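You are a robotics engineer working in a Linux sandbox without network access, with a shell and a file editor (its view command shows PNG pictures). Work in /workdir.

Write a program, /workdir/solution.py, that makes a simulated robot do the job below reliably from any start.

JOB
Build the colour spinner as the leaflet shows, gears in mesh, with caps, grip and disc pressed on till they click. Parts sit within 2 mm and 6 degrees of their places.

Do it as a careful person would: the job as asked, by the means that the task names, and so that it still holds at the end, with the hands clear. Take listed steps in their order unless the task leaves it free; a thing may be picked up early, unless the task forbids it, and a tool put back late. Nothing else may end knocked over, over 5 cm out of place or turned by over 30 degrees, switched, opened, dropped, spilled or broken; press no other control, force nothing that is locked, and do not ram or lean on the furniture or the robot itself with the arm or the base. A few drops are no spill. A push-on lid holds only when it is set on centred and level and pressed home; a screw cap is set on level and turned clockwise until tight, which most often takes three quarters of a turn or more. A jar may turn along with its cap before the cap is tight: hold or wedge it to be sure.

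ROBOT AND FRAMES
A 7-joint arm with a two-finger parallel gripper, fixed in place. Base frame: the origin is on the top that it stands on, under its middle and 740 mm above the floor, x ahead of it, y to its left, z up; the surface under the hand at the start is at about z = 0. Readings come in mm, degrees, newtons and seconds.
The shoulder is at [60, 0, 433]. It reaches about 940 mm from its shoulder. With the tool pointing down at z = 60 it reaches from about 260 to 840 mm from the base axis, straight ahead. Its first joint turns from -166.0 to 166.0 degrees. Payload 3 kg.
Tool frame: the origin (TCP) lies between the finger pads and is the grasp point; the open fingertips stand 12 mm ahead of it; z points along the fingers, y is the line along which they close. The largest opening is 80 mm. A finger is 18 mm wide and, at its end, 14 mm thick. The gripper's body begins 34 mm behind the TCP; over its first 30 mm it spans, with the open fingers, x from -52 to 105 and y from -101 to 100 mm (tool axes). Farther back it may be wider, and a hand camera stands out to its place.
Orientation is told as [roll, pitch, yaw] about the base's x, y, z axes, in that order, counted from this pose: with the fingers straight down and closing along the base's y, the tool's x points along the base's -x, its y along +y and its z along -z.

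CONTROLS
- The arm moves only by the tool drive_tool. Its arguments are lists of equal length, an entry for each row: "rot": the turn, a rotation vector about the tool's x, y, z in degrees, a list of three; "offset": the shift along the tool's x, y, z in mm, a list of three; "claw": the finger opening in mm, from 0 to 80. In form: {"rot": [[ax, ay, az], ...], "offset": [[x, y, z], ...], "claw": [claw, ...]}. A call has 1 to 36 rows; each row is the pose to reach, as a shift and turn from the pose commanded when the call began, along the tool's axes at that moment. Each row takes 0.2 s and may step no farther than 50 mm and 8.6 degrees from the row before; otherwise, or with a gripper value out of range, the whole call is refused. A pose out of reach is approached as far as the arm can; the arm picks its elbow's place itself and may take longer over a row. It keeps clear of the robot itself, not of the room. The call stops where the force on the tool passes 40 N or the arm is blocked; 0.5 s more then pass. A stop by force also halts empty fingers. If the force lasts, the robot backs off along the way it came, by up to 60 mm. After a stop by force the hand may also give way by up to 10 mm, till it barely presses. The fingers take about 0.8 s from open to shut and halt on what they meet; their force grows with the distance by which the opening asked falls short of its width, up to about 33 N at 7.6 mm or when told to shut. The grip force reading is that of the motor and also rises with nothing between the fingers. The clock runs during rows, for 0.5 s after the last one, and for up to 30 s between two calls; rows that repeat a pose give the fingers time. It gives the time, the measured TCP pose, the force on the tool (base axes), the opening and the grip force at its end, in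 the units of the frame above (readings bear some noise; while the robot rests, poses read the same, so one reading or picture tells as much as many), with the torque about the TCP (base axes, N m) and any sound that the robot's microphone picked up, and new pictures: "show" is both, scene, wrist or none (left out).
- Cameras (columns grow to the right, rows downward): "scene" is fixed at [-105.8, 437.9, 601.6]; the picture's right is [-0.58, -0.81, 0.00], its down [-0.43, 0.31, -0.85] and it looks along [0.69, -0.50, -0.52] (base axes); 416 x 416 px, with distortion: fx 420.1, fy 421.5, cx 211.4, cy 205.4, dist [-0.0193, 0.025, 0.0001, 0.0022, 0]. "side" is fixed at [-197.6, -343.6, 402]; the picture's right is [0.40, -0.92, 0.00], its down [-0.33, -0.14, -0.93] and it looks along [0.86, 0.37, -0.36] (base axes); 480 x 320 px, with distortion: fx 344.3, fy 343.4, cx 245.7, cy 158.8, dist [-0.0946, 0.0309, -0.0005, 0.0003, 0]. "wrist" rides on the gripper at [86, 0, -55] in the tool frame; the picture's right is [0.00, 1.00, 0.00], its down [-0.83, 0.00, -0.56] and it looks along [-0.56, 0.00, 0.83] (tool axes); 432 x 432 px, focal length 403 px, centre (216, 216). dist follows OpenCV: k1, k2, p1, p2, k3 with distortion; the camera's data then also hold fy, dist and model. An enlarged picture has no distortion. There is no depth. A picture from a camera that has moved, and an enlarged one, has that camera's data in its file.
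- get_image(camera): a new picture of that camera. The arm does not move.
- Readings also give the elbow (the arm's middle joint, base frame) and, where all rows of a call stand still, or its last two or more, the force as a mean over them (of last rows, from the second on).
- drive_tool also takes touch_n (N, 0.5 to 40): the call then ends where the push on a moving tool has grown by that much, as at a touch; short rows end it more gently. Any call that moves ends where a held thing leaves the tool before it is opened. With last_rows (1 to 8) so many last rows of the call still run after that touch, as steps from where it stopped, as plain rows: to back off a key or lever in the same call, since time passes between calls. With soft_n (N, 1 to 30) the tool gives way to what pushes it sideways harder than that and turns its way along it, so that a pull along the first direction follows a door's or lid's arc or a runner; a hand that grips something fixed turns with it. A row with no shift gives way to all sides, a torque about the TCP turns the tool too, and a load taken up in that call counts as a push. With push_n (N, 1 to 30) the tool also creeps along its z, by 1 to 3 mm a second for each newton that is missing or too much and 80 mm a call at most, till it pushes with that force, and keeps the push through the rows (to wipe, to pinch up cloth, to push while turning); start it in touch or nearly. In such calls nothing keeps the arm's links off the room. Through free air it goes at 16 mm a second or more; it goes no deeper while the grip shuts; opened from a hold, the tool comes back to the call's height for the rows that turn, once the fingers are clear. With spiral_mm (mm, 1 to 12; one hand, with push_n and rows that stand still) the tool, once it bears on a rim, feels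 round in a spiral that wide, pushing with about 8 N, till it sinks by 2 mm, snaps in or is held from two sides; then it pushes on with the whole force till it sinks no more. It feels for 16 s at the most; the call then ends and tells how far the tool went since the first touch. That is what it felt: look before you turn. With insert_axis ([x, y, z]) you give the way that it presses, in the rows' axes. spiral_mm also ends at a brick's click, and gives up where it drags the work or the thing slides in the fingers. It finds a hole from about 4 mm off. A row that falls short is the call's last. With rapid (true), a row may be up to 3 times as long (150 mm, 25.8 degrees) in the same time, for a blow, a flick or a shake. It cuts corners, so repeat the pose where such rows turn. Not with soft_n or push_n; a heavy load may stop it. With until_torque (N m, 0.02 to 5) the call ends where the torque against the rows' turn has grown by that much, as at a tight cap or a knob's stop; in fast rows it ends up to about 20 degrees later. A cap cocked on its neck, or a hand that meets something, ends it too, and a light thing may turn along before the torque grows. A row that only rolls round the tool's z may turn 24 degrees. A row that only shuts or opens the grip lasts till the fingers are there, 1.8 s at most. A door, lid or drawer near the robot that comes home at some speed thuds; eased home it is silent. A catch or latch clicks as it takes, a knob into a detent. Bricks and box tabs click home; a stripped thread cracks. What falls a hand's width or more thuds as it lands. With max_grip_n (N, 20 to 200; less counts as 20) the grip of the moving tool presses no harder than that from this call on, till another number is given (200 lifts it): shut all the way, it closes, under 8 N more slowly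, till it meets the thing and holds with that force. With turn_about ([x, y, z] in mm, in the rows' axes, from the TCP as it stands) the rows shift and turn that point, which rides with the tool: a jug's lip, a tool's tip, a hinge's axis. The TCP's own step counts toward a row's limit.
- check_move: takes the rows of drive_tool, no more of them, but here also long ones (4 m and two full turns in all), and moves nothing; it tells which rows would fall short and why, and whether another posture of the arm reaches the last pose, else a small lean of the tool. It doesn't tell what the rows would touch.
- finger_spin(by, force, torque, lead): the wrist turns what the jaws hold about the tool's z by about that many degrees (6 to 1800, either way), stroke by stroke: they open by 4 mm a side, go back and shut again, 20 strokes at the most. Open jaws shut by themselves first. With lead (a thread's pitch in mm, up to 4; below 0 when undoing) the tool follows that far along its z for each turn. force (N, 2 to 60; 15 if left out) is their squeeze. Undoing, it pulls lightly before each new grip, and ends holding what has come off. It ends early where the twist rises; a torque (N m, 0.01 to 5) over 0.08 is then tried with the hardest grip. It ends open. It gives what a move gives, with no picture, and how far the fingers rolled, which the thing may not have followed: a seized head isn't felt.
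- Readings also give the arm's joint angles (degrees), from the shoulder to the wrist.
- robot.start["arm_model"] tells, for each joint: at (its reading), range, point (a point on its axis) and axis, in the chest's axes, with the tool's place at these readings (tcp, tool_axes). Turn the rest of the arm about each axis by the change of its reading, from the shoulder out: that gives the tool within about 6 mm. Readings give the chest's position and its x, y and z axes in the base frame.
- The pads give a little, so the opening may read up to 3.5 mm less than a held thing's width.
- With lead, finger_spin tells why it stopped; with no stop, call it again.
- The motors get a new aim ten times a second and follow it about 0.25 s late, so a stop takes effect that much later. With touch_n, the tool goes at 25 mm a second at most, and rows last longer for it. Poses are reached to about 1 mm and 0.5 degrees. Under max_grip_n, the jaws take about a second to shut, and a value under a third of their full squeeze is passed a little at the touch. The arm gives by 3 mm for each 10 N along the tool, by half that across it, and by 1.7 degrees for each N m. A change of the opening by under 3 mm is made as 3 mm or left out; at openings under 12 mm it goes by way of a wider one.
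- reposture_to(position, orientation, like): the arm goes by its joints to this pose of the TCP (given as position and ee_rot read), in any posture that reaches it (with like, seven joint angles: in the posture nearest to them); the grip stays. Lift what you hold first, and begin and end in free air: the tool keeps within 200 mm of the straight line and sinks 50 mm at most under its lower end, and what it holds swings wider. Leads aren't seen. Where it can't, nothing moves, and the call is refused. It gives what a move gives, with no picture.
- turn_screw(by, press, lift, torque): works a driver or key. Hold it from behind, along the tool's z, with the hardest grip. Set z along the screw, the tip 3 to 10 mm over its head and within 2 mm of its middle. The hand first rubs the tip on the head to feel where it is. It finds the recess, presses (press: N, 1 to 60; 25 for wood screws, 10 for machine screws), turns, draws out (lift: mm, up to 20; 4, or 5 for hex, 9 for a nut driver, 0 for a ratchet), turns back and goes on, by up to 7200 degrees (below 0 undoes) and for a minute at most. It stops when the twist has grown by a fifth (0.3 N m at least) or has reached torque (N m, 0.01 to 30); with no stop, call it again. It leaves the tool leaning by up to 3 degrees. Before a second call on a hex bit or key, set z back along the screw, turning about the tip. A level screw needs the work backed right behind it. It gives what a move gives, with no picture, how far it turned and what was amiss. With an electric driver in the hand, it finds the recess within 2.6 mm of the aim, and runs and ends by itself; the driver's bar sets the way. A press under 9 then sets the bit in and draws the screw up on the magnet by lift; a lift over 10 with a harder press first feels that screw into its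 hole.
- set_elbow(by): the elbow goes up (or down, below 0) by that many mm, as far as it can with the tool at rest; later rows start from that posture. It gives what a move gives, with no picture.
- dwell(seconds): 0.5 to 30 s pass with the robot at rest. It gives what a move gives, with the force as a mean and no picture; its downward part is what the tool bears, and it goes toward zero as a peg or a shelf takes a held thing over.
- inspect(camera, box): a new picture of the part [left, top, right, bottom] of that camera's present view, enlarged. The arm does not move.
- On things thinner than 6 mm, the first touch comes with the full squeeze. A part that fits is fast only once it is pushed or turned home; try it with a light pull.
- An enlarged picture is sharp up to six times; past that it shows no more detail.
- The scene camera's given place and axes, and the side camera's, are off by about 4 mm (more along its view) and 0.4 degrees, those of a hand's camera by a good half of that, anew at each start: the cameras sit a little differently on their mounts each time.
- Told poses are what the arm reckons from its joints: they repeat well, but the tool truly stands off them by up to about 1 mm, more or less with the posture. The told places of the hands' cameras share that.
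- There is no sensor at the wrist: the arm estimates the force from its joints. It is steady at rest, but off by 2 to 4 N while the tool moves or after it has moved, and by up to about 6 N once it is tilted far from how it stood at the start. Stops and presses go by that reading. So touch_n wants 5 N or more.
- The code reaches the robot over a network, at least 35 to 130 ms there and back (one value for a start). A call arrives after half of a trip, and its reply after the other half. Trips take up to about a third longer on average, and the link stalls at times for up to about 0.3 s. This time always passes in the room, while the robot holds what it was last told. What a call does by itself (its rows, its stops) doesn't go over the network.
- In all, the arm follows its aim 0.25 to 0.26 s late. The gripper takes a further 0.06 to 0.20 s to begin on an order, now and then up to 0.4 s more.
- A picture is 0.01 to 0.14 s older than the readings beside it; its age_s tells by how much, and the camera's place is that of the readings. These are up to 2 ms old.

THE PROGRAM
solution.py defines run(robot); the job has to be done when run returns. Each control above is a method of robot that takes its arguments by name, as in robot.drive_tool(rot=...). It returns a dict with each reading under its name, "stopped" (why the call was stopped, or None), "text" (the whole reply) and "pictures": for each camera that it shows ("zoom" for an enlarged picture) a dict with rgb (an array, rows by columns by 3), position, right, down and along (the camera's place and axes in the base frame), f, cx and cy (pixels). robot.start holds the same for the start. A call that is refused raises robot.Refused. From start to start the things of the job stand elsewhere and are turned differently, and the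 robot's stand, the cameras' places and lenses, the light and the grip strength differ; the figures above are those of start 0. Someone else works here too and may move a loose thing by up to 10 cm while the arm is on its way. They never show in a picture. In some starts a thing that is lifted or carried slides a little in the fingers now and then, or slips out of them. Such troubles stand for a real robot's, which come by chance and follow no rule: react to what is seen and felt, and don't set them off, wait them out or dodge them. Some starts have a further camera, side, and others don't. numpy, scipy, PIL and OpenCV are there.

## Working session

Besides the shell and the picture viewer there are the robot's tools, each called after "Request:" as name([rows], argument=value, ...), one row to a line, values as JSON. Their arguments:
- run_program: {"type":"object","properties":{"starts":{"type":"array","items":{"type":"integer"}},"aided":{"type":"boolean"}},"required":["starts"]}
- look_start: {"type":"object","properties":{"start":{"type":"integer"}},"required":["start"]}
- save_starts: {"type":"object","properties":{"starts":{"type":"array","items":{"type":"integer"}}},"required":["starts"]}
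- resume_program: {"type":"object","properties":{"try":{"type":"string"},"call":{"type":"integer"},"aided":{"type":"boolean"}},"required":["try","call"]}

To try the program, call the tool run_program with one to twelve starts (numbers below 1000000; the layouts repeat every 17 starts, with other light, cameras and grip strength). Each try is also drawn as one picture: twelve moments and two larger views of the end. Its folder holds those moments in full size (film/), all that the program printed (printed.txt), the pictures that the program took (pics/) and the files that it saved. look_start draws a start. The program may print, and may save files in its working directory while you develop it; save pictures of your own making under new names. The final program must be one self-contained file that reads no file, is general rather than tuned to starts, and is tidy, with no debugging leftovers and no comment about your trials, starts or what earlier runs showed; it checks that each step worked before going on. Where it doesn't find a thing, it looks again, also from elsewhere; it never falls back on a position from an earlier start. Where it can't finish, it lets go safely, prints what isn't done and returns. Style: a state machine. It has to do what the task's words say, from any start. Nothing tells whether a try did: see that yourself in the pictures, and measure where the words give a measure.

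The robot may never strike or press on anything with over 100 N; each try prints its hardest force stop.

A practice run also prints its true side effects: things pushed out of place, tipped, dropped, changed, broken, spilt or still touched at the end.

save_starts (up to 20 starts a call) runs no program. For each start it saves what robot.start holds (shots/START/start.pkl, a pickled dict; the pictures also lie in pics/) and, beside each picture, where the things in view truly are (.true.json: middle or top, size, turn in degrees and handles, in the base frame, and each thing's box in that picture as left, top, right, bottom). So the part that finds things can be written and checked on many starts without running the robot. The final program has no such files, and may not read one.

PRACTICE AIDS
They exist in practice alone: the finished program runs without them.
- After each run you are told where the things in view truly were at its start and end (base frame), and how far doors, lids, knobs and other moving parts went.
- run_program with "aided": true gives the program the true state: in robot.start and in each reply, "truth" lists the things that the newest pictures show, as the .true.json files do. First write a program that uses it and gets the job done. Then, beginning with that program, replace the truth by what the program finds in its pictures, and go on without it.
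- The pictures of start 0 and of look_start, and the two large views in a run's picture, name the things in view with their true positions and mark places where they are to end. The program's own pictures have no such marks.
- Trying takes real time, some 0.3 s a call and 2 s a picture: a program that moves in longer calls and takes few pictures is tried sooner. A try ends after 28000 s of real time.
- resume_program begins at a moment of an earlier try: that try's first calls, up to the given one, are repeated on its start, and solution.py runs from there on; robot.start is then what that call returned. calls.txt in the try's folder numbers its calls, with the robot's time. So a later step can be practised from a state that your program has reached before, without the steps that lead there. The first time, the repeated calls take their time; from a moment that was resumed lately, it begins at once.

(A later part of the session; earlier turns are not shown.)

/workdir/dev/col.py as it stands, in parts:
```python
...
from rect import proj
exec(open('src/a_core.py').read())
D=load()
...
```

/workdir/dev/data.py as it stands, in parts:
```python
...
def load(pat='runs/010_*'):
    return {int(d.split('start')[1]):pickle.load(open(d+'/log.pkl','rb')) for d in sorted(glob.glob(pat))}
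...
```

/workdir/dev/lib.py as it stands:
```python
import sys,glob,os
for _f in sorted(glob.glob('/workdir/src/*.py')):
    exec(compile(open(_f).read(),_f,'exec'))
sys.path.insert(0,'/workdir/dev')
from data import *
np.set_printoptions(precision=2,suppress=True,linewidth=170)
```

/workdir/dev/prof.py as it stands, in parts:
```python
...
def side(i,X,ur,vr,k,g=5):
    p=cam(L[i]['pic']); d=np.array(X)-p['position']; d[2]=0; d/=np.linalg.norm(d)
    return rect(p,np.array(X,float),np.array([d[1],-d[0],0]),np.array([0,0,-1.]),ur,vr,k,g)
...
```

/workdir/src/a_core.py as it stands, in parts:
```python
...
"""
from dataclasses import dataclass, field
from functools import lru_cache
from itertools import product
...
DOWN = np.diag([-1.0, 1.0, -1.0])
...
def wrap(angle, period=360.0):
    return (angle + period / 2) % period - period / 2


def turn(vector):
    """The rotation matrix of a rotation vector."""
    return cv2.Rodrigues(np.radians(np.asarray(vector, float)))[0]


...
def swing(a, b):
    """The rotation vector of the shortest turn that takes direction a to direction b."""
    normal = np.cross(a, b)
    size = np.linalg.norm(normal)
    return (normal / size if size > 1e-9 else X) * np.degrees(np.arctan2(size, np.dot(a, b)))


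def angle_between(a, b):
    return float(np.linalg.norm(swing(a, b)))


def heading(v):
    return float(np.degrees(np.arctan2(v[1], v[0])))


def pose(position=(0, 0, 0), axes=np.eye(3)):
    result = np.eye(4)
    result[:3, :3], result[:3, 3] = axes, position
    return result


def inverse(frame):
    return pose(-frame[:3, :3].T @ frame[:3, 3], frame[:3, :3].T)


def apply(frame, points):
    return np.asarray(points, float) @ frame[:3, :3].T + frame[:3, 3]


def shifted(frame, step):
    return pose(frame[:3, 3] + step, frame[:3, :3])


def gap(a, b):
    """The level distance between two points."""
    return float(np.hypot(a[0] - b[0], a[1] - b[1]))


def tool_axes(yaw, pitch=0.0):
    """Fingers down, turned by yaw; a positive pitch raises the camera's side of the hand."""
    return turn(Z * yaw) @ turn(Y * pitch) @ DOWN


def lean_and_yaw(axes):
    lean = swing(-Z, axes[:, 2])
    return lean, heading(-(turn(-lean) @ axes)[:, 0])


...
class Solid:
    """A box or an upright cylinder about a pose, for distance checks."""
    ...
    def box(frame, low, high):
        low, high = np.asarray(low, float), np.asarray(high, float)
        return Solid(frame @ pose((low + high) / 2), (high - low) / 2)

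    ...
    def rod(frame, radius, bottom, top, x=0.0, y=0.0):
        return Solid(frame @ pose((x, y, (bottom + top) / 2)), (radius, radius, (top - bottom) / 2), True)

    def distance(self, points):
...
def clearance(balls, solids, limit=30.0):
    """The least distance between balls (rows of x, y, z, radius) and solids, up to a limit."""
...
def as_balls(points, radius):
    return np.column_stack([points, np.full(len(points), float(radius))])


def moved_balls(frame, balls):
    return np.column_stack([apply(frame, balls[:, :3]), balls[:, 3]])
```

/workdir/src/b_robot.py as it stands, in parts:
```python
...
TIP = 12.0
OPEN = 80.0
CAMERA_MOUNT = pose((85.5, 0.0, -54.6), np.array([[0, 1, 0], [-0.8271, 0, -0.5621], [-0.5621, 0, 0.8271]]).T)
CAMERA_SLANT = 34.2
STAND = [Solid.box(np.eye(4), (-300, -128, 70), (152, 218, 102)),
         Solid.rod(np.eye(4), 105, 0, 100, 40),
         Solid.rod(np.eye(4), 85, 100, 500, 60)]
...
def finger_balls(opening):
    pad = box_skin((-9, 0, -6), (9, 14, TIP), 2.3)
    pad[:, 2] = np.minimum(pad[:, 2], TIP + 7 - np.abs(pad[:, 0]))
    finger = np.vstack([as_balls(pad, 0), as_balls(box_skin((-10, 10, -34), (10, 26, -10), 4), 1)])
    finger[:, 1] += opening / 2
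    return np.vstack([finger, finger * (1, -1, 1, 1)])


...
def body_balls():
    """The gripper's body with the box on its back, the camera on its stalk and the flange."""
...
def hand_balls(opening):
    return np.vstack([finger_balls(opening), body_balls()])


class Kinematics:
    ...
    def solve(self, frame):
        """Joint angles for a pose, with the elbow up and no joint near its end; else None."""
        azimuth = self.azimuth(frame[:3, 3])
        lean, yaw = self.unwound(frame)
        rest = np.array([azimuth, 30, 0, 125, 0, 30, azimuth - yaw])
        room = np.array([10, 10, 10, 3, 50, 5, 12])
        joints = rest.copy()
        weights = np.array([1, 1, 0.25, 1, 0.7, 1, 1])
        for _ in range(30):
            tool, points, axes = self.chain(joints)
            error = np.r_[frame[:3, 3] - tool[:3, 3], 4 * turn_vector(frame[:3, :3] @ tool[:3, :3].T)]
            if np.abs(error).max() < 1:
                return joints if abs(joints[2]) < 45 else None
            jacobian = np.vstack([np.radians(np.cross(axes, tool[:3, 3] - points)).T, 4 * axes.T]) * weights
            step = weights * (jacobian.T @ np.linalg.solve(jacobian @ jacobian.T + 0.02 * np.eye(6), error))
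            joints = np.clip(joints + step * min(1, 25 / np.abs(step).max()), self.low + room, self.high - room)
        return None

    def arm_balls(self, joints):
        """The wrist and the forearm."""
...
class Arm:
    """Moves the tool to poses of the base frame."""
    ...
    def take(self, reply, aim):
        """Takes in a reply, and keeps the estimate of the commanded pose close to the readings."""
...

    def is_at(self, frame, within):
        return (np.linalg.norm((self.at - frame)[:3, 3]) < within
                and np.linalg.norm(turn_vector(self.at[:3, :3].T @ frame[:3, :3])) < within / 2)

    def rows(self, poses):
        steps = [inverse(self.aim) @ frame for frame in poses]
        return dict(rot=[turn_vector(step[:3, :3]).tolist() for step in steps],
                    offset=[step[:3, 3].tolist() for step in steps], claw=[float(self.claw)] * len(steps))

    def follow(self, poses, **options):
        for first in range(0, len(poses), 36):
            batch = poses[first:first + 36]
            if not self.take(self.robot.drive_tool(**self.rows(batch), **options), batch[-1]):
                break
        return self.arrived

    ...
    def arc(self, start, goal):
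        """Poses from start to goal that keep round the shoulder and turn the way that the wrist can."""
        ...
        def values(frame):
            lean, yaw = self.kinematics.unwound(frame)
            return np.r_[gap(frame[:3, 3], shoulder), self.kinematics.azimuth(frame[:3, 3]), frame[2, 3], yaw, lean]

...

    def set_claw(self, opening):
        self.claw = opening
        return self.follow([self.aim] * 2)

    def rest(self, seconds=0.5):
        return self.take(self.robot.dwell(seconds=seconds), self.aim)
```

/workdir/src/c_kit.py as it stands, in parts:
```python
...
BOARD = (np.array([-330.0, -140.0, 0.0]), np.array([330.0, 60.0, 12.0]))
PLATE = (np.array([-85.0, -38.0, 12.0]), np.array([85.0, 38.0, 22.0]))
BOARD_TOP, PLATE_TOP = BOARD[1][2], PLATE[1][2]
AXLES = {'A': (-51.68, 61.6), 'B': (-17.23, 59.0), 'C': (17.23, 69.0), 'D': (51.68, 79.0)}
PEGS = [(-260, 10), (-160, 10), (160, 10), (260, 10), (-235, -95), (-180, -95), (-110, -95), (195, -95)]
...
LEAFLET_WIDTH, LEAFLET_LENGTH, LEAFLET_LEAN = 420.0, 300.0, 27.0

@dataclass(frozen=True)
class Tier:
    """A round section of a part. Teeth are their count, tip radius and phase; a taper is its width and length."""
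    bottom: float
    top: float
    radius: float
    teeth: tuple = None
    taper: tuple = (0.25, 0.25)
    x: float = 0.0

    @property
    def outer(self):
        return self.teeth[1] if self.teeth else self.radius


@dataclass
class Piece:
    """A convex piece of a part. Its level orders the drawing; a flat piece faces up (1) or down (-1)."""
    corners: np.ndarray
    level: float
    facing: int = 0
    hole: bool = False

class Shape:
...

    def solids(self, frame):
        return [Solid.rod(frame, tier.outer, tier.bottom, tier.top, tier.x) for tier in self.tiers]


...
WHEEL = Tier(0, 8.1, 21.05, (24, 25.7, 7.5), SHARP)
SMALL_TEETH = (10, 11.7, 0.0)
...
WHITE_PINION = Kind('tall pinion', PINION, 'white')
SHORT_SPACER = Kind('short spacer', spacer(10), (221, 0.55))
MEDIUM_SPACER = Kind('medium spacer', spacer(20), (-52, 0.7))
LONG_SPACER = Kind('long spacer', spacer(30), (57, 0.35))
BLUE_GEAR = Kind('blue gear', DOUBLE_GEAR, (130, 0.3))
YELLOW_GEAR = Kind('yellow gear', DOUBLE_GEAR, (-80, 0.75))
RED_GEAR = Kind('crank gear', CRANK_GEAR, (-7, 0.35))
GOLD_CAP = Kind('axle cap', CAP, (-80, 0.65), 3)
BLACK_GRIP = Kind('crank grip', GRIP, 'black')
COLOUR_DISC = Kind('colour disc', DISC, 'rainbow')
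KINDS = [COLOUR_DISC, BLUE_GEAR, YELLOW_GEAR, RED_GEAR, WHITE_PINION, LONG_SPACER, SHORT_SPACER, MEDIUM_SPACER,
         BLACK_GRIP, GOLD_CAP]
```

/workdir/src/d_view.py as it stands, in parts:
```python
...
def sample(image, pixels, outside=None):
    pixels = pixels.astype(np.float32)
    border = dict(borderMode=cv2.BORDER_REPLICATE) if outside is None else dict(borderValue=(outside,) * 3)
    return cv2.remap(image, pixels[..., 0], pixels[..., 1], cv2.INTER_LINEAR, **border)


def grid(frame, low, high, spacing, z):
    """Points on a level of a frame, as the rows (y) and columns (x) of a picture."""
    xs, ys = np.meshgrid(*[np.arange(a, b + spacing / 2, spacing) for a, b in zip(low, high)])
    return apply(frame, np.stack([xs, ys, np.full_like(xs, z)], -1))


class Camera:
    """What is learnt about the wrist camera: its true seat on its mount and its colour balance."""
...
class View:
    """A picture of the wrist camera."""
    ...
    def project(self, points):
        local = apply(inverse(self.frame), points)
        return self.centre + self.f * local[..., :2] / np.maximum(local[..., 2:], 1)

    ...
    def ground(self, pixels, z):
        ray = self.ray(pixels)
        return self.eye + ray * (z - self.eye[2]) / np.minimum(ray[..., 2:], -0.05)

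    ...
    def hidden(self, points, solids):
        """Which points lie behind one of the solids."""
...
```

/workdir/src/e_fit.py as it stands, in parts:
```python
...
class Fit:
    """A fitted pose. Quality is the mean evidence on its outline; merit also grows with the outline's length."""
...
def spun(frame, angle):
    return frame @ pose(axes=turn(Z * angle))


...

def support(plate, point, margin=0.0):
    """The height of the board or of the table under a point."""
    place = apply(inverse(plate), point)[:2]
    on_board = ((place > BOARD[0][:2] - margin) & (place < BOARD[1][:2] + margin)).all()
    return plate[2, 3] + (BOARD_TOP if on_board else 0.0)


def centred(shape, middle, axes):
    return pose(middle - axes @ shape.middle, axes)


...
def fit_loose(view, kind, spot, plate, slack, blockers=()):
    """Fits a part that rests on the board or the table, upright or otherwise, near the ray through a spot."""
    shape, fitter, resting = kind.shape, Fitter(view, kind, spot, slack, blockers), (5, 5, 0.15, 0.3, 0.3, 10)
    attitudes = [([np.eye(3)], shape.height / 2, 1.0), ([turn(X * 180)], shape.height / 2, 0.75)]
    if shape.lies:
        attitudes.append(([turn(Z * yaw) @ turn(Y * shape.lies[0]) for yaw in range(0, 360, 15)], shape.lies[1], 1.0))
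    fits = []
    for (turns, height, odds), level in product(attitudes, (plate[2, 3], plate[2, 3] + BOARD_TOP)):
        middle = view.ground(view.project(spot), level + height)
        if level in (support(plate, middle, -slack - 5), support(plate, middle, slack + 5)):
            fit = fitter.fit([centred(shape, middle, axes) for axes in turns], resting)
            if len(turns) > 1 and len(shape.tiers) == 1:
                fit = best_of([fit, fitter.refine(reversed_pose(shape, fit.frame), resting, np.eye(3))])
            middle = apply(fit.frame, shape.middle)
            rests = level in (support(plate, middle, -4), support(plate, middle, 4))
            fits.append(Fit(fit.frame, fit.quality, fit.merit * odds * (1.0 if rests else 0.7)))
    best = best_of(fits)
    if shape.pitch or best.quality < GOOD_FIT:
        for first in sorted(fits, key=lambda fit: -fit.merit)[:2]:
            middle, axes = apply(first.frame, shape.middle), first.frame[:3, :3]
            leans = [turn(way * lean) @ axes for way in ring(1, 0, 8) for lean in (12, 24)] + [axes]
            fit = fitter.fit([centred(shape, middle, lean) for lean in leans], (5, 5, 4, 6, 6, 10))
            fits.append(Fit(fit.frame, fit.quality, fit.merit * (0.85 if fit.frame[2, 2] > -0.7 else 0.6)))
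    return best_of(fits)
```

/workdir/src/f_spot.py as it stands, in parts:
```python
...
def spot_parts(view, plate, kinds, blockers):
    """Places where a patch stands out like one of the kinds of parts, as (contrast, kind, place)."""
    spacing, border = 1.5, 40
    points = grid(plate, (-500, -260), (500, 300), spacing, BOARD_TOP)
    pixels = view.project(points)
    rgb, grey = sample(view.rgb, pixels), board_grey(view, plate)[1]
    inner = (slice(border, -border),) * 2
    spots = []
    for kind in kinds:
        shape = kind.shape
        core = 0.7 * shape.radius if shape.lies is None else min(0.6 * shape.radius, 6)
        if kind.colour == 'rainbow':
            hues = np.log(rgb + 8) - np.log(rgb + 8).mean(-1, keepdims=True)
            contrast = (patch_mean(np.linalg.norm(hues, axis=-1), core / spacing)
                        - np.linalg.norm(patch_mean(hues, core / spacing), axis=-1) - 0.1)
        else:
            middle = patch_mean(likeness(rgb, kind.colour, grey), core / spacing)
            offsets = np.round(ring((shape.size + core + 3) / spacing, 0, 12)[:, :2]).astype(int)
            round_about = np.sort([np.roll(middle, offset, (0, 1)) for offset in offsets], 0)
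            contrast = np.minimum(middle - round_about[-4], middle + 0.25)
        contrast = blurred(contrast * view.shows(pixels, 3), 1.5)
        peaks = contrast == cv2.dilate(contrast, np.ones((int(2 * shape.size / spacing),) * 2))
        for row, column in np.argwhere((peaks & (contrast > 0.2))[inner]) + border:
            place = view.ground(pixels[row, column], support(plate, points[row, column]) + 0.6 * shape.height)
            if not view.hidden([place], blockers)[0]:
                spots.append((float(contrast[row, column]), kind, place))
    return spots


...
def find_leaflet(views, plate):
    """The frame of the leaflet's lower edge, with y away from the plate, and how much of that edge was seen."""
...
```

```bash
cd /workdir && python3 - <<'E'
s=open('src/c_kit.py').read()
s+='''

@dataclass(frozen=True)
class Step:
    """A step of the leaflet: the part, its axle and the height of its foot. The mate is a part that is there already."""
    kind: Kind
    axle: str
    height: float
    mate: Kind = None
    clicks: bool = False

    def __str__(self):
        return f'{self.kind.name} on ' + (f'the {self.mate.name}' if self.mate and self.clicks else f'axle {self.axle}')


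STEPS = [Step(WHITE_PINION, 'A', 22),
         Step(SHORT_SPACER, 'B', 22), Step(BLUE_GEAR, 'B', 32, WHITE_PINION),
         Step(MEDIUM_SPACER, 'C', 22), Step(YELLOW_GEAR, 'C', 42, BLUE_GEAR),
         Step(LONG_SPACER, 'D', 22), Step(RED_GEAR, 'D', 52, YELLOW_GEAR),
         Step(GOLD_CAP, 'B', 51.5, clicks=True), Step(GOLD_CAP, 'C', 61.5, clicks=True), Step(GOLD_CAP, 'D', 71.5, clicks=True),
         Step(BLACK_GRIP, 'D', 62.5, RED_GEAR, True), Step(COLOUR_DISC, 'A', 66, WHITE_PINION, True)]
'''
s=s.replace('''    def solids(self, frame):''','''    def held_tier(self):
        return next(tier for tier in self.tiers if tier.top >= self.held_at[1])

    def solids(self, frame):''')
open('src/c_kit.py','w').write(s)

s=open('src/b_robot.py').read()
s=s.replace("STAND = [Solid.box(np.eye(4), (-300, -128, 70), (152, 218, 102)),","STAND = [Solid.box(np.eye(4), (-300, -131, 70), (150, 217, 102)),")
s=s.replace("room = np.array([10, 10, 10, 3, 50, 5, 12])","room = np.array([10, 10, 10, 7, 50, 8, 14])")
s=s.replace("                return joints if abs(joints[2]) < 45 else None","                return joints if abs(joints[2]) < 45 and gap(points[5], self.shoulder) > 160 else None")
s=s.replace('''    def set_claw(self, opening):
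        self.claw = opening
        return self.follow([self.aim] * 2)
''','''    def set_claw(self, opening):
        self.claw = opening
        return self.follow([self.aim] * 2)

    def raise_elbow(self):
        """Keeps the elbow from wandering off to the side."""
        if abs(self.reply['joint angles'][2]) > 20:
            self.take(self.robot.set_elbow(by=150), self.aim)
''')
open('src/b_robot.py','w').write(s)

s=open('src/e_fit.py').read()
a=s.index("def support("); b=s.index("def centred(")
s=s[:a]+'''def support(plate, point, margin=0.0):
    """The height of the plate, the board or the table under a point."""
    place = apply(inverse(plate), point)[:2]
    tops = [high[2] for low, high in (BOARD, PLATE) if ((place > low[:2] - margin) & (place < high[:2] + margin)).all()]
    return plate[2, 3] + max(tops, default=0.0)


'''+s[b:]
s=s.replace("product(attitudes, (plate[2, 3], plate[2, 3] + BOARD_TOP))","product(attitudes, plate[2, 3] + np.array([0, BOARD_TOP, PLATE_TOP]))")
s=s.replace("if level in (support(plate, middle, -slack - 5), support(plate, middle, slack + 5)):","if support(plate, middle, -slack - 5) <= level <= support(plate, middle, slack + 5):")
s=s.replace("rests = level in (support(plate, middle, -4), support(plate, middle, 4))","rests = support(plate, middle, -4) <= level <= support(plate, middle, 4)")
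s=s.replace("    fits = []\n    for (turns","    fits = [Fit(centred(shape, spot, np.eye(3)))]\n    for (turns")
open('src/e_fit.py','w').write(s)
s=open('src/f_spot.py').read()
s=s.replace("if not view.hidden([place], blockers)[0]:","if not view.hidden([place, view.ground(pixels[row, column], place[2] / 2)], blockers).any():")
open('src/f_spot.py','w').write(s)
s=open('src/a_core.py').read()
s=s.replace("from dataclasses import dataclass, field\n","from collections import Counter\nfrom dataclasses import dataclass\nfrom enum import Enum, auto\n")
s=s.replace('''def heading(v):''','''def turn_between(a, b):
    """The angle by which two poses are turned against each other."""
    return float(np.degrees(np.arccos(np.clip((np.trace(a[:3, :3].T @ b[:3, :3]) - 1) / 2, -1, 1))))


def distance_between(a, b):
    return float(np.linalg.norm(a[:3, 3] - b[:3, 3]))


def heading(v):''')
open('src/a_core.py','w').write(s)
s=open('src/b_robot.py').read()
a=s.index("    def is_at("); b=s.index("    def rows(")
s=s[:a]+'''    def is_at(self, frame, within):
        return distance_between(self.at, frame) < within and turn_between(self.at, frame) < within / 2

'''+s[b:]
open('src/b_robot.py','w').write(s)
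E
cat > src/g_plan.py <<'E'


# ---------------------------------------------------------------- the workplace, and plans for the hand in it

HOVER = 55.0
MOST_PITCH = {1: 52.0, -1: 28.0}
MOST_FITTING_LEAN = 22.0


@dataclass(eq=False)
class Thing:
    """A part, where it was last seen, and the step that it has been fitted for."""
    kind: Kind
    frame: np.ndarray
    step: Step = None

    @property
    def middle(self):
        return apply(self.frame, self.kind.shape.middle)


class Bench:
    """What is known of the workplace. Room that is not yet known to be free counts as taken."""

    def __init__(self):
        self.plate = None
        self.leaflet = None
        self.things = []

    def tall_solids(self):
        if self.plate is None:
            return STAND + [Solid.box(np.eye(4), (-1500, -1500, -50), (1500, 1500, 290))]
        foot, half = (self.plate @ pose((0, 130, 0)), 450) if self.leaflet is None else (self.leaflet, LEAFLET_WIDTH / 2 + 8)
        leaning = foot @ pose(axes=turn(-X * LEAFLET_LEAN))
        return STAND + [Solid.box(leaning, (-half, -8, -20), (half, 100, LEAFLET_LENGTH + 8))]

    def fixtures(self):
        return ([Solid.box(self.plate, (-900, -900, -50), (900, 900, 0)), Solid.box(self.plate, *BOARD), Solid.box(self.plate, *PLATE)]
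                + [Solid.rod(self.plate, 3, PLATE_TOP, top, x) for x, top in AXLES.values()]
                + [Solid.rod(self.plate, 3.5, BOARD_TOP, BOARD_TOP + 7, x, y) for x, y in PEGS])

    def solids(self, without=None):
        if self.plate is None:
            return self.tall_solids()
        return self.tall_solids() + self.fixtures() + [solid for thing in self.things if thing is not without
                                                       for solid in thing.kind.shape.solids(thing.frame)]

    def loose(self, kind):
        return [thing for thing in self.things if thing.kind is kind and not thing.step]

    def missing(self):
        return [kind for kind in KINDS if sum(thing.kind is kind for thing in self.things) < kind.count]

    def mate(self, step):
        return next(thing for thing in self.things if thing.kind is step.mate and thing.step)

    def seat(self, step):
        """The pose of the step's part when it is home, and the height of the tip of the axle or pin that takes it."""
        x, top = AXLES[step.axle]
        seat = self.plate @ pose((x, 0, step.height))
        if not (step.mate and step.clicks):
            return seat, self.plate[2, 3] + top
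        mate = self.mate(step)
        pin = mate.kind.shape.tiers[-1]
        tip = apply(mate.frame, (pin.x, 0, pin.top))
        return pose((*tip[:2], seat[2, 3]), seat[:3, :3]), tip[2]

    def spins(self, step):
        """The turns on its seat, from the plate's x, that suit the step's part: a gear's gaps must take its mate's teeth."""
        if not step.mate or step.clicks:
            return np.arange(0.0, 360, 10)
        (count, _, phase), (mate_count, _, mate_phase) = WHEEL.teeth, SMALL_TEETH
        mate_tooth = wrap(heading((inverse(self.plate) @ self.mate(step).frame)[:, 0]) + mate_phase, 360 / mate_count)
        return 180 - mate_tooth * mate_count / count - phase + (np.arange(count) + 0.5) * 360 / count


@dataclass
class Plan:
    """A pose of the tool at a part, the pose that it comes from, and the opening that clears the part."""
    tool: np.ndarray
    hover: np.ndarray
    opening: float
    final: bool = False


def cheapest(options, check):
    """Of options (cost, value), the checked result that is cheapest with the extra cost that its check adds."""
    least, best = np.inf, None
    for cost, value in sorted(options, key=lambda option: option[0]):
        if cost >= least:
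            break
        extra, result = check(value) or (np.inf, None)
        if cost + extra < least:
            least, best = cost + extra, result
    return best


def lean_of(axes):
    return float(np.degrees(np.arccos(np.clip(-axes[2, 2], -1, 1))))


def grip_width(shape):
    tier = shape.held_tier()
    return 2 * tier.outer * (np.cos(np.pi / tier.teeth[0]) if tier.teeth else 1)


def most_standing_lean(shape):
    """The lean from which a part that is let go is sure to settle on its foot."""
    return 0.55 * np.degrees(np.arctan2(shape.tiers[0].radius, shape.height / 2))


class Planner:
    """Finds poses and paths in which the arm reaches and touches nothing."""

    def __init__(self, arm, bench):
        self.arm, self.bench = arm, bench
        self.failed = []

    def effort(self, frame):
        """The cost of turning the hand to a pose, which is high near poses that have failed."""
        unwound = self.arm.kinematics.unwound
        (lean, yaw), (lean_now, yaw_now) = unwound(frame), unwound(self.arm.aim)
        return (0.04 * (abs(yaw - yaw_now) + np.linalg.norm(lean - lean_now))
                + 60 * sum(distance_between(frame, bad) < 70 and turn_between(frame, bad) < 25 for bad in self.failed))

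    def reaches(self, frame):
        """Whether the arm can take a pose with its links clear."""
        joints = self.arm.kinematics.solve(frame)
        solids = self.bench.tall_solids()
        return joints is not None and clearance(self.arm.kinematics.arm_balls(joints), [solids[0], solids[-1]]) > 8

    def room(self, frames, balls, solids, limit=8.0):
        for frame in frames:
            limit = clearance(moved_balls(frame, balls), solids, limit)
            if limit < 0:
                break
        return limit

    def margin(self, frames, opening, solids):
        """The hand's clearance over some poses; its body must keep farther off than its fingers."""
        body = self.room(frames, body_balls(), solids, 10.0) - 2
        return body if body < 0 else min(body, self.room(frames, finger_balls(round(opening)), solids))

    def route(self, goal, balls, solids):
        """A path that rises, crosses above everything and comes down; None if there is none."""
        start = self.arm.aim
        direct = self.arm.line(start, goal, 15)
        if distance_between(start, goal) < 45 and turn_between(start, goal) < 35 and self.room(direct, balls, solids) > 2:
            return self.arm.line(start, goal)
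        unknown = Solid.box(np.eye(4), (-1500, -1500, -50), (1500, 1500, 55))
        for height in (90, 110, 135, 165, 200, 250, 310, 390):
            first, last = (shifted(frame, Z * max(0, height - frame[2, 3])) for frame in (start, goal))
            across = self.arm.arc(first, last)
            if self.room(across, balls, solids + [unknown], 14) > 12 and all(map(self.reaches, across[2::3])):
                legs = [self.arm.line(a, b) if distance_between(a, b) > 1 else [] for a, b in ((start, first), (last, goal))]
                return legs[0] + across + legs[1]
        return None

    def viewpoint(self, target, distance, yaws, slants):
        """A pose from which the camera looks at a target; the first yaw and slant are the ones preferred."""
        solids, blockers = self.bench.solids(), self.bench.tall_solids()

        def check(frame):
            sight = as_balls(np.linspace(target, apply(frame @ CAMERA_MOUNT, (0, 0, 0)), 60), 0)
            if self.bench.plate is not None and clearance(sight, blockers) < 2:
                return None
            return (0, frame) if self.room([frame], hand_balls(OPEN), solids, 25) > 20 and self.reaches(frame) else None

        options = []
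        for yaw, slant in product(yaws, slants):
            axes = tool_axes(yaw, CAMERA_SLANT - slant)
            camera = pose(axes=axes) @ CAMERA_MOUNT
            frame = pose(target - camera[:3, 3] - distance * camera[:3, 2], axes)
            options.append((abs(slant - slants[0]) + 0.05 * abs(wrap(yaw - yaws[0])) + self.effort(frame), frame))
        return cheapest(options, check)

    # -- taking a part

    def grasp(self, thing):
        """A grasp from which the part can be fitted, or else stood up or laid down in a better place."""
        shape, frame, solids = thing.kind.shape, thing.frame, self.bench.solids(thing)
        tier, width, own = shape.held_tier(), grip_width(shape), shape.solids(thing.frame)
        if tier.teeth:
            spins = (np.arange(tier.teeth[0]) + 0.5) * 360 / tier.teeth[0] - 90
        else:
            spins = np.arange(0.0, 360, 10)
            if not any(tier.x for tier in shape.tiers):
                level = frame[:3, :3].T @ (Z if abs(frame[2, 2]) < 0.9 else -self.arm.aim[:3, 0])
                spins += heading(level)
        angles = np.array(list(product(spins, (0, -10, 10, -20, 20), np.arange(-180.0, 180, 5))))
        turns = frame[:3, :3] @ Rotation.from_euler('ZXY', angles, degrees=True).as_matrix() @ DOWN
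        options = []
        for (_, skew, pitch), axes in zip(angles, turns):
            if -axes[2, 2] < 0.55 or abs(axes[2, 1]) > 0.45:
                continue
            left = max(0.0, abs(pitch) - MOST_PITCH[1 if pitch > 0 else -1])
            if left > most_standing_lean(shape) and not (shape.lies and left < 105):
                continue
            cost = (min(abs(pitch), MOST_FITTING_LEAN) + 25 * (abs(pitch) > MOST_FITTING_LEAN) + 2 * abs(skew)
                    + (2 * left if left <= most_standing_lean(shape) else 130) + 0.3 * lean_of(axes) + 40 * abs(axes[2, 1]))
            options.append((cost + self.effort(pose(thing.middle, axes)), (axes, skew)))

        def check(option):
            axes, skew = option
            results = []
            for shortfall, tool in self.pad_places(thing, axes):
                hover = tool @ pose(-Z * HOVER)
                way = [tool, tool @ pose(-Z * 12), tool @ pose(-Z * 30), shifted(tool, Z * 10), hover, shifted(hover, Z * 45)]
                for spare in (14, 8):
                    opening = 2 * tier.outer + spare + shape.height * np.sin(np.radians(abs(skew)))
                    if self.margin(way[:3], opening, own) < 1:
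                        continue
                    margin = min(self.margin(way, opening, solids), self.margin(way[:1], width + 2, solids))
                    if margin > 1:
                        tight = max(0, 5 - self.margin(way[:1], opening, solids[:len(STAND) + 1] + solids[len(STAND) + 3:]))
                        results.append((shortfall + 3 * tight + (14 - spare) / 2, Plan(tool, hover, opening)))
                        break
            best = min(results, key=lambda result: result[0], default=None)
            return best if best and self.reaches(best[1].tool) and self.reaches(best[1].hover) else None

        return cheapest(options, check)

    def pad_places(self, thing, axes):
        """Poses with these axes, deep and shallow, that put much of the part's axis between the pads; with their costs."""
        shape, frame = thing.kind.shape, thing.frame
        low, high = shape.held_at
        line = apply(frame, np.outer(np.arange(max(low - 2, shape.held_tier().bottom), high + 0.1, 0.5), Z))
        centre = apply(frame, Z * max(high - 7, (low + high) / 2))
        steps = np.array(list(product(np.arange(-8, 8.1), [0], np.arange(-16, 4.1))))
        origins = centre + steps @ axes.T
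        corners = origins[:, None] + np.array([(x, y, z) for x, z in ((-9, 10), (-7, TIP), (7, TIP), (9, 10))
                                               for y in (-grip_width(shape) / 2 - 14, grip_width(shape) / 2 + 14)]) @ axes.T
        local = (line[None] - origins[:, None]) @ axes
        held = 0.5 * ((np.abs(local[..., 0]) < 8) & (np.abs(local[..., 2] - 3) < 8.2)).sum(1)
        floor = max(support(self.bench.plate, thing.middle, -3), apply(frame, shape.balls[:, :3])[:, 2].min())
        above = np.minimum(corners[..., 2].min(1) - floor - 1.6,
                           ((corners - frame[:3, 3]) @ frame[:3, 2]).min(1) - low + (0.2 if frame[2, 2] > 0.7 else 99))
        off_centre = np.linalg.norm(np.cross(local[:, 0] - 3 * Z, axes.T @ frame[:3, 2]), axis=1)
        costs = 1.5 * np.maximum(14 - held, 0) + 1.2 * off_centre + 0.2 * np.linalg.norm(steps + 3 * Z, axis=1)
        places = []
        for least in (0, 3):
            allowed = np.flatnonzero((above >= least) & (held >= 4.5))
            if len(allowed):
                best = allowed[costs[allowed].argmin()]
                places.append((costs[best], pose(origins[best], axes)))
        return [(cost - 0.8 * places[0][0], tool) for cost, tool in places]

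    # -- putting a part

    def fitting(self, thing, held, step):
        """Brings the part, held at that pose in the hand, home on its seat."""
        if held[2, 2] > -np.cos(np.radians(MOST_FITTING_LEAN + 2)):
            return None
        shape, solids = thing.kind.shape, self.bench.solids(thing)
        seat, tip = self.bench.seat(step)
        width = grip_width(shape)
        spins = self.bench.spins(step)
        if not step.mate or step.clicks:
            spins = spins + heading((inverse(seat) @ self.arm.aim @ held)[:, 0])
        options = []
        for spin in spins:
            tool = spun(seat, spin) @ inverse(held)
            pin_astray = abs(wrap(spin)) if any(tier.x for tier in shape.tiers) else 0
            options.append((self.effort(tool) + 0.3 * min(pin_astray, 90), tool))

        def check(tool):
            hover = shifted(tool, Z * (tip - seat[2, 3] + 16))
            way = [shifted(tool, -Z), tool @ pose(-Z * 15), tool @ pose(-Z * HOVER)]
            margin = min(self.margin(way[:1], width, solids), self.margin(way, width + 8, solids))
            if margin < 0 or not (self.reaches(tool) and self.reaches(hover)):
                return None
            tight = max(0, 6 - self.room(way[:1], body_balls(), solids))
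            return 3 * tight + 3 * max(0, 0.8 - margin), Plan(tool, hover, width + 8, True)

        return cheapest(options, check)

    def setting_down(self, thing, held):
        """Stands the held part on a free spot of the board, or lays it down there if the hand cannot lean that far."""
        shape, plate, solids = thing.kind.shape, self.bench.plate, self.bench.solids(thing)
        width = grip_width(shape)
        others = solids[:len(STAND) + 1] + solids[len(STAND) + 3:]
        spots = grid(plate, (-240, -115), (180, 35), 15, BOARD_TOP).reshape(-1, 3)
        room = np.min([solid.distance(spots + 5 * Z) for solid in others], axis=0) - shape.radius
        costs = np.maximum(45 - room, 0) + 0.03 * np.linalg.norm(spots - (self.arm.aim @ held)[:3, 3], axis=1)
        costs += 0.04 * np.linalg.norm(spots - apply(plate, (0, -90, 0)), axis=1)
        chosen = [index for index in np.argsort(costs)[:25] if room[index] > 15]
        pitch = np.degrees(np.arctan2(held[0, 2], -held[2, 2]))
        options = []
        for left in np.r_[np.arange(0, most_standing_lean(shape), 4), (80, 90, 100) if shape.lies else ()]:
            for yaw in heading(-self.arm.aim[:3, 0]) + np.arange(0, 360, 30):
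                axes = tool_axes(yaw, pitch - np.sign(pitch) * left)
                if left < 45:
                    lean = swing(Z, axes @ held[:3, 2])
                    axes = turn(-axes[:, 0] * np.dot(lean, axes[:, 0]) * (abs(pitch) < 30)) @ axes
                if lean_of(axes) < MOST_PITCH[1] + 5:
                    cost = 30 * left / most_standing_lean(shape) if left < 45 else 120 + abs(left - 90)
                    effort = self.effort(pose(spots[chosen[0]], axes))
                    options += [(cost + costs[index] + effort, (spots[index], axes)) for index in chosen]
        drops = {}

        def check(option):
            spot, axes = option
            tool = pose(spot - axes @ held[:3, 3], axes)
            lowest = apply(tool @ held, shape.balls[:, :3])[:, 2].min() - spot[2]
            fingers = moved_balls(tool, finger_balls(round(width + 12)))
            drop = max(0, 1.2 - ((fingers[:, 2] - fingers[:, 3]).min() - spot[2] - lowest))
            tool = shifted(tool, Z * (drop - lowest))
            way = [tool, tool @ pose(-Z * 20), tool @ pose(-Z * HOVER)]
            if drop > 3 or self.margin(way, width + 12, solids) < 0.5:
                return None
            plan = Plan(tool, shifted(tool, Z * 45), width + 12)
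            tight = max(0, 8 - self.room(way, hand_balls(round(width + 12)), others))
            return (6 * drop + 2 * tight, plan) if self.reaches(tool) and self.reaches(plan.hover) else None

        return cheapest(options, check)
E
cat > dev/t_plan.py <<'E'
exec(open('dev/lib.py').read())
import time,json
D=load(); CAL=pickle.load(open('dev/cal.pkl','rb'))
class R: start=pickle.load(open('shots/0/start.pkl','rb'))
def bench_of(s):
    d=D[s]; cam=Camera(); cam.seat,cam.gains,P=CAL[s]; b=Bench(); b.plate=P
    b.leaflet=find_leaflet([View(e['pic'],cam) for e in d['log'] if e['name']=='survey'],P)[1]
    for e in d['log']:
        if e['name']!='part': continue
        t=e['truth']; v=View(e['pic'],cam); C=np.array(t['centre'],float)
        if t['name']=='double gear':
            c=sample(v.rgb,v.project(C)[None,None]+[[[40,-40]]])[0,0]; kind=BLUE_GEAR if c[2]>c[0] else YELLOW_GEAR
        else: kind=[k for k in KINDS if k.name==t['name']][0]
        b.things.append(Thing(kind,fit_loose(v,kind,C,P,5).frame))
    return b
def desc(T):
    l,y=lean_and_yaw(T[:3,:3]); return 'yaw%4.0f pitch%3.0f roll%3.0f'%(y,np.degrees(np.arcsin(T[2,0])),np.degrees(np.arcsin(T[2,1])))
if __name__=='__main__':
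  for s in map(int,sys.argv[1:]):
    b=bench_of(s); arm=Arm(R); pl=Planner(arm,b); print('--',s)
    for st in STEPS:
        th=b.loose(st.kind)[0]
        for n in range(4):
            t0=time.time(); g=pl.grasp(th); t1=time.time()
            if g is None: print(st,'NO GRASP',th.middle,'%.1fs'%(t1-t0)); break
            r=pl.route(g.hover,hand_balls(round(g.opening)),b.solids()); arm.aim=g.hover
            held=inverse(g.tool)@th.frame; m=apply(held,th.kind.shape.middle); a=held[:3,2]*(1,0,1); held=centred(th.kind.shape,m*(1,0,1),turn(swing(held[:3,2],a))@held[:3,:3])
            p=pl.fitting(th,held,st) or pl.setting_down(th,held); t2=time.time()
            print('%-14s'%th.kind.name,desc(g.tool),'op%3.0f'%g.opening,held[:3,3],'|',(desc(p.tool)+(' FIT' if p.final else ' down t%.0f'%angle_between((p.tool@held)[:3,2],Z))) if p else 'NO PLACE','' if r else 'NO ROUTE','%.1f %.1fs'%(t1-t0,t2-t1))
            if not p: break
            if pl.route(p.hover,hand_balls(20),b.solids(th)) is None: print('  NO ROUTE 2')
            arm.aim=p.hover; F=p.tool@held
            if p.final: th.frame=F; break
            sh=th.kind.shape
            th.frame=pose((*F[:2,3],b.plate[2,3]+12)) if F[2,2]>.7 else centred(sh,np.r_[apply(F,sh.middle)[:2],b.plate[2,3]+12+sh.lies[1]],turn(Z*heading(F[:3,2]))@turn(Y*sh.lies[0]))
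        if not (g and p and p.final): th.frame=b.seat(st)[0]
        th.step=st
E
python3 dev/t_plan.py 18 21
```

```text
-- 18
tall pinion    yaw  38 pitch -2 roll -0 op 28 [-27.45   0.    -1.25] | yaw  38 pitch 10 roll  0 down t90  0.9 0.1s
tall pinion    yaw  38 pitch -2 roll  0 op 28 [-27.45   0.    -1.25] | yaw  38 pitch 10 roll  0 down t90  1.1 0.0s
tall pinion    yaw  38 pitch -2 roll  0 op 28 [-27.45   0.    -1.25] | yaw  38 pitch 10 roll  0 down t90  1.1 0.0s
tall pinion    yaw  38 pitch -2 roll  0 op 28 [-27.45   0.    -1.25] | yaw  38 pitch 10 roll  0 down t90  1.1 0.0s
short spacer   yaw  38 pitch -0 roll  0 op 30 [ 0.  0. 14.] | yaw -42 pitch -0 roll -0 FIT  0.6 0.1s
blue gear      yaw -40 pitch  0 roll  0 op 37 [ 0.  -0.  22.5] | yaw -42 pitch -0 roll  0 FIT  0.2 0.0s
medium spacer  yaw -22 pitch 15 roll -0 op 30 [-3.36 -0.   15.56] | yaw -22 pitch 15 roll  0 down t0  5.8 0.3s
medium spacer  yaw -22 pitch  0 roll  0 op 30 [ 0.  0. 16.] | yaw -22 pitch  0 roll  0 down t0  0.4 0.1s
medium spacer  yaw -22 pitch  0 roll  0 op 30 [ 0.  0. 16.] | yaw -22 pitch  0 roll  0 down t0  0.4 0.2s
medium spacer  yaw -22 pitch  0 roll  0 op 30 [ 0.  0. 16.] | yaw -22 pitch  0 roll  0 down t0  0.4 0.1s
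yellow gear    yaw  63 pitch-15 roll  0 op 37 [ 5.75  0.   23.01] | yaw  77 pitch-15 roll -0 FIT  1.4 0.1s
long spacer    yaw  77 pitch -0 roll  0 op 30 [ 0. -0. 26.] | yaw  77 pitch  0 roll  0 down t0  0.4 0.2s
long spacer    yaw  77 pitch  0 roll  0 op 30 [ 0.  0. 26.] | yaw  77 pitch  0 roll  0 down t0  0.4 0.2s
long spacer    yaw  77 pitch  0 roll  0 op 30 [ 0.  0. 26.] | yaw  77 pitch  0 roll  0 down t0  0.4 0.2s
long spacer    yaw  77 pitch  0 roll  0 op 30 [ 0.  0. 26.] | yaw  77 pitch  0 roll  0 down t0  0.4 0.2s
crank gear     yaw  95 pitch  0 roll  0 op 32 [ 0.  -0.  22.5] | yaw  89 pitch -0 roll  0 FIT  0.5 0.0s
axle cap       yaw  89 pitch -0 roll  0 op 28 [ 0.  0. 14.] | yaw  89 pitch -0 roll -0 FIT  0.5 0.1s
axle cap       yaw-111 pitch  0 roll -0 op 28 [ 0. -0. 14.] | yaw-101 pitch  0 roll  0 FIT  1.2 0.3s
axle cap       yaw -51 pitch 30 roll -0 op 28 [-7.5   0.   14.06] | yaw -51 pitch 30 roll  0 down t0  10.3 0.1s
axle cap       yaw -51 pitch  0 roll  0 op 28 [ 0.  0. 14.] | yaw -51 pitch  0 roll  0 FIT  0.5 0.0s
crank grip     yaw  16 pitch 10 roll 10 op 22 [-19.8    0.     7.74] | yaw  17 pitch 10 roll  0 down t90  3.0 0.1s
crank grip     yaw  17 pitch 10 roll  0 op 28 [-10.8    0.     5.74] | yaw  17 pitch 10 roll  0 down t90  2.1 0.0s
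crank grip     yaw  17 pitch 10 roll  0 op 28 [-10.8    0.     5.74] | yaw  17 pitch 10 roll  0 down t90  2.0 0.0s
crank grip     yaw  17 pitch 10 roll  0 op 28 [-10.8    0.     5.74] | yaw  17 pitch 10 roll  0 down t90  2.0 0.0sTraceback (most recent call last):
  File "/workdir/dev/t_plan.py", line 24, in <module>
    t0=time.time(); g=pl.grasp(th); t1=time.time()
                      ~~~~~~~~^^^^
  File "/workdir/src/g_plan.py", line 182, in grasp
    tier, width, own = shape.held_tier(), grip_width(shape), shape.solids(thing.frame)
                       ~~~~~~~~~~~~~~~^^
  File "/workdir/src/c_kit.py", line 80, in held_tier
    return next(tier for tier in self.tiers if tier.top >= self.held_at[1])
StopIteration
```

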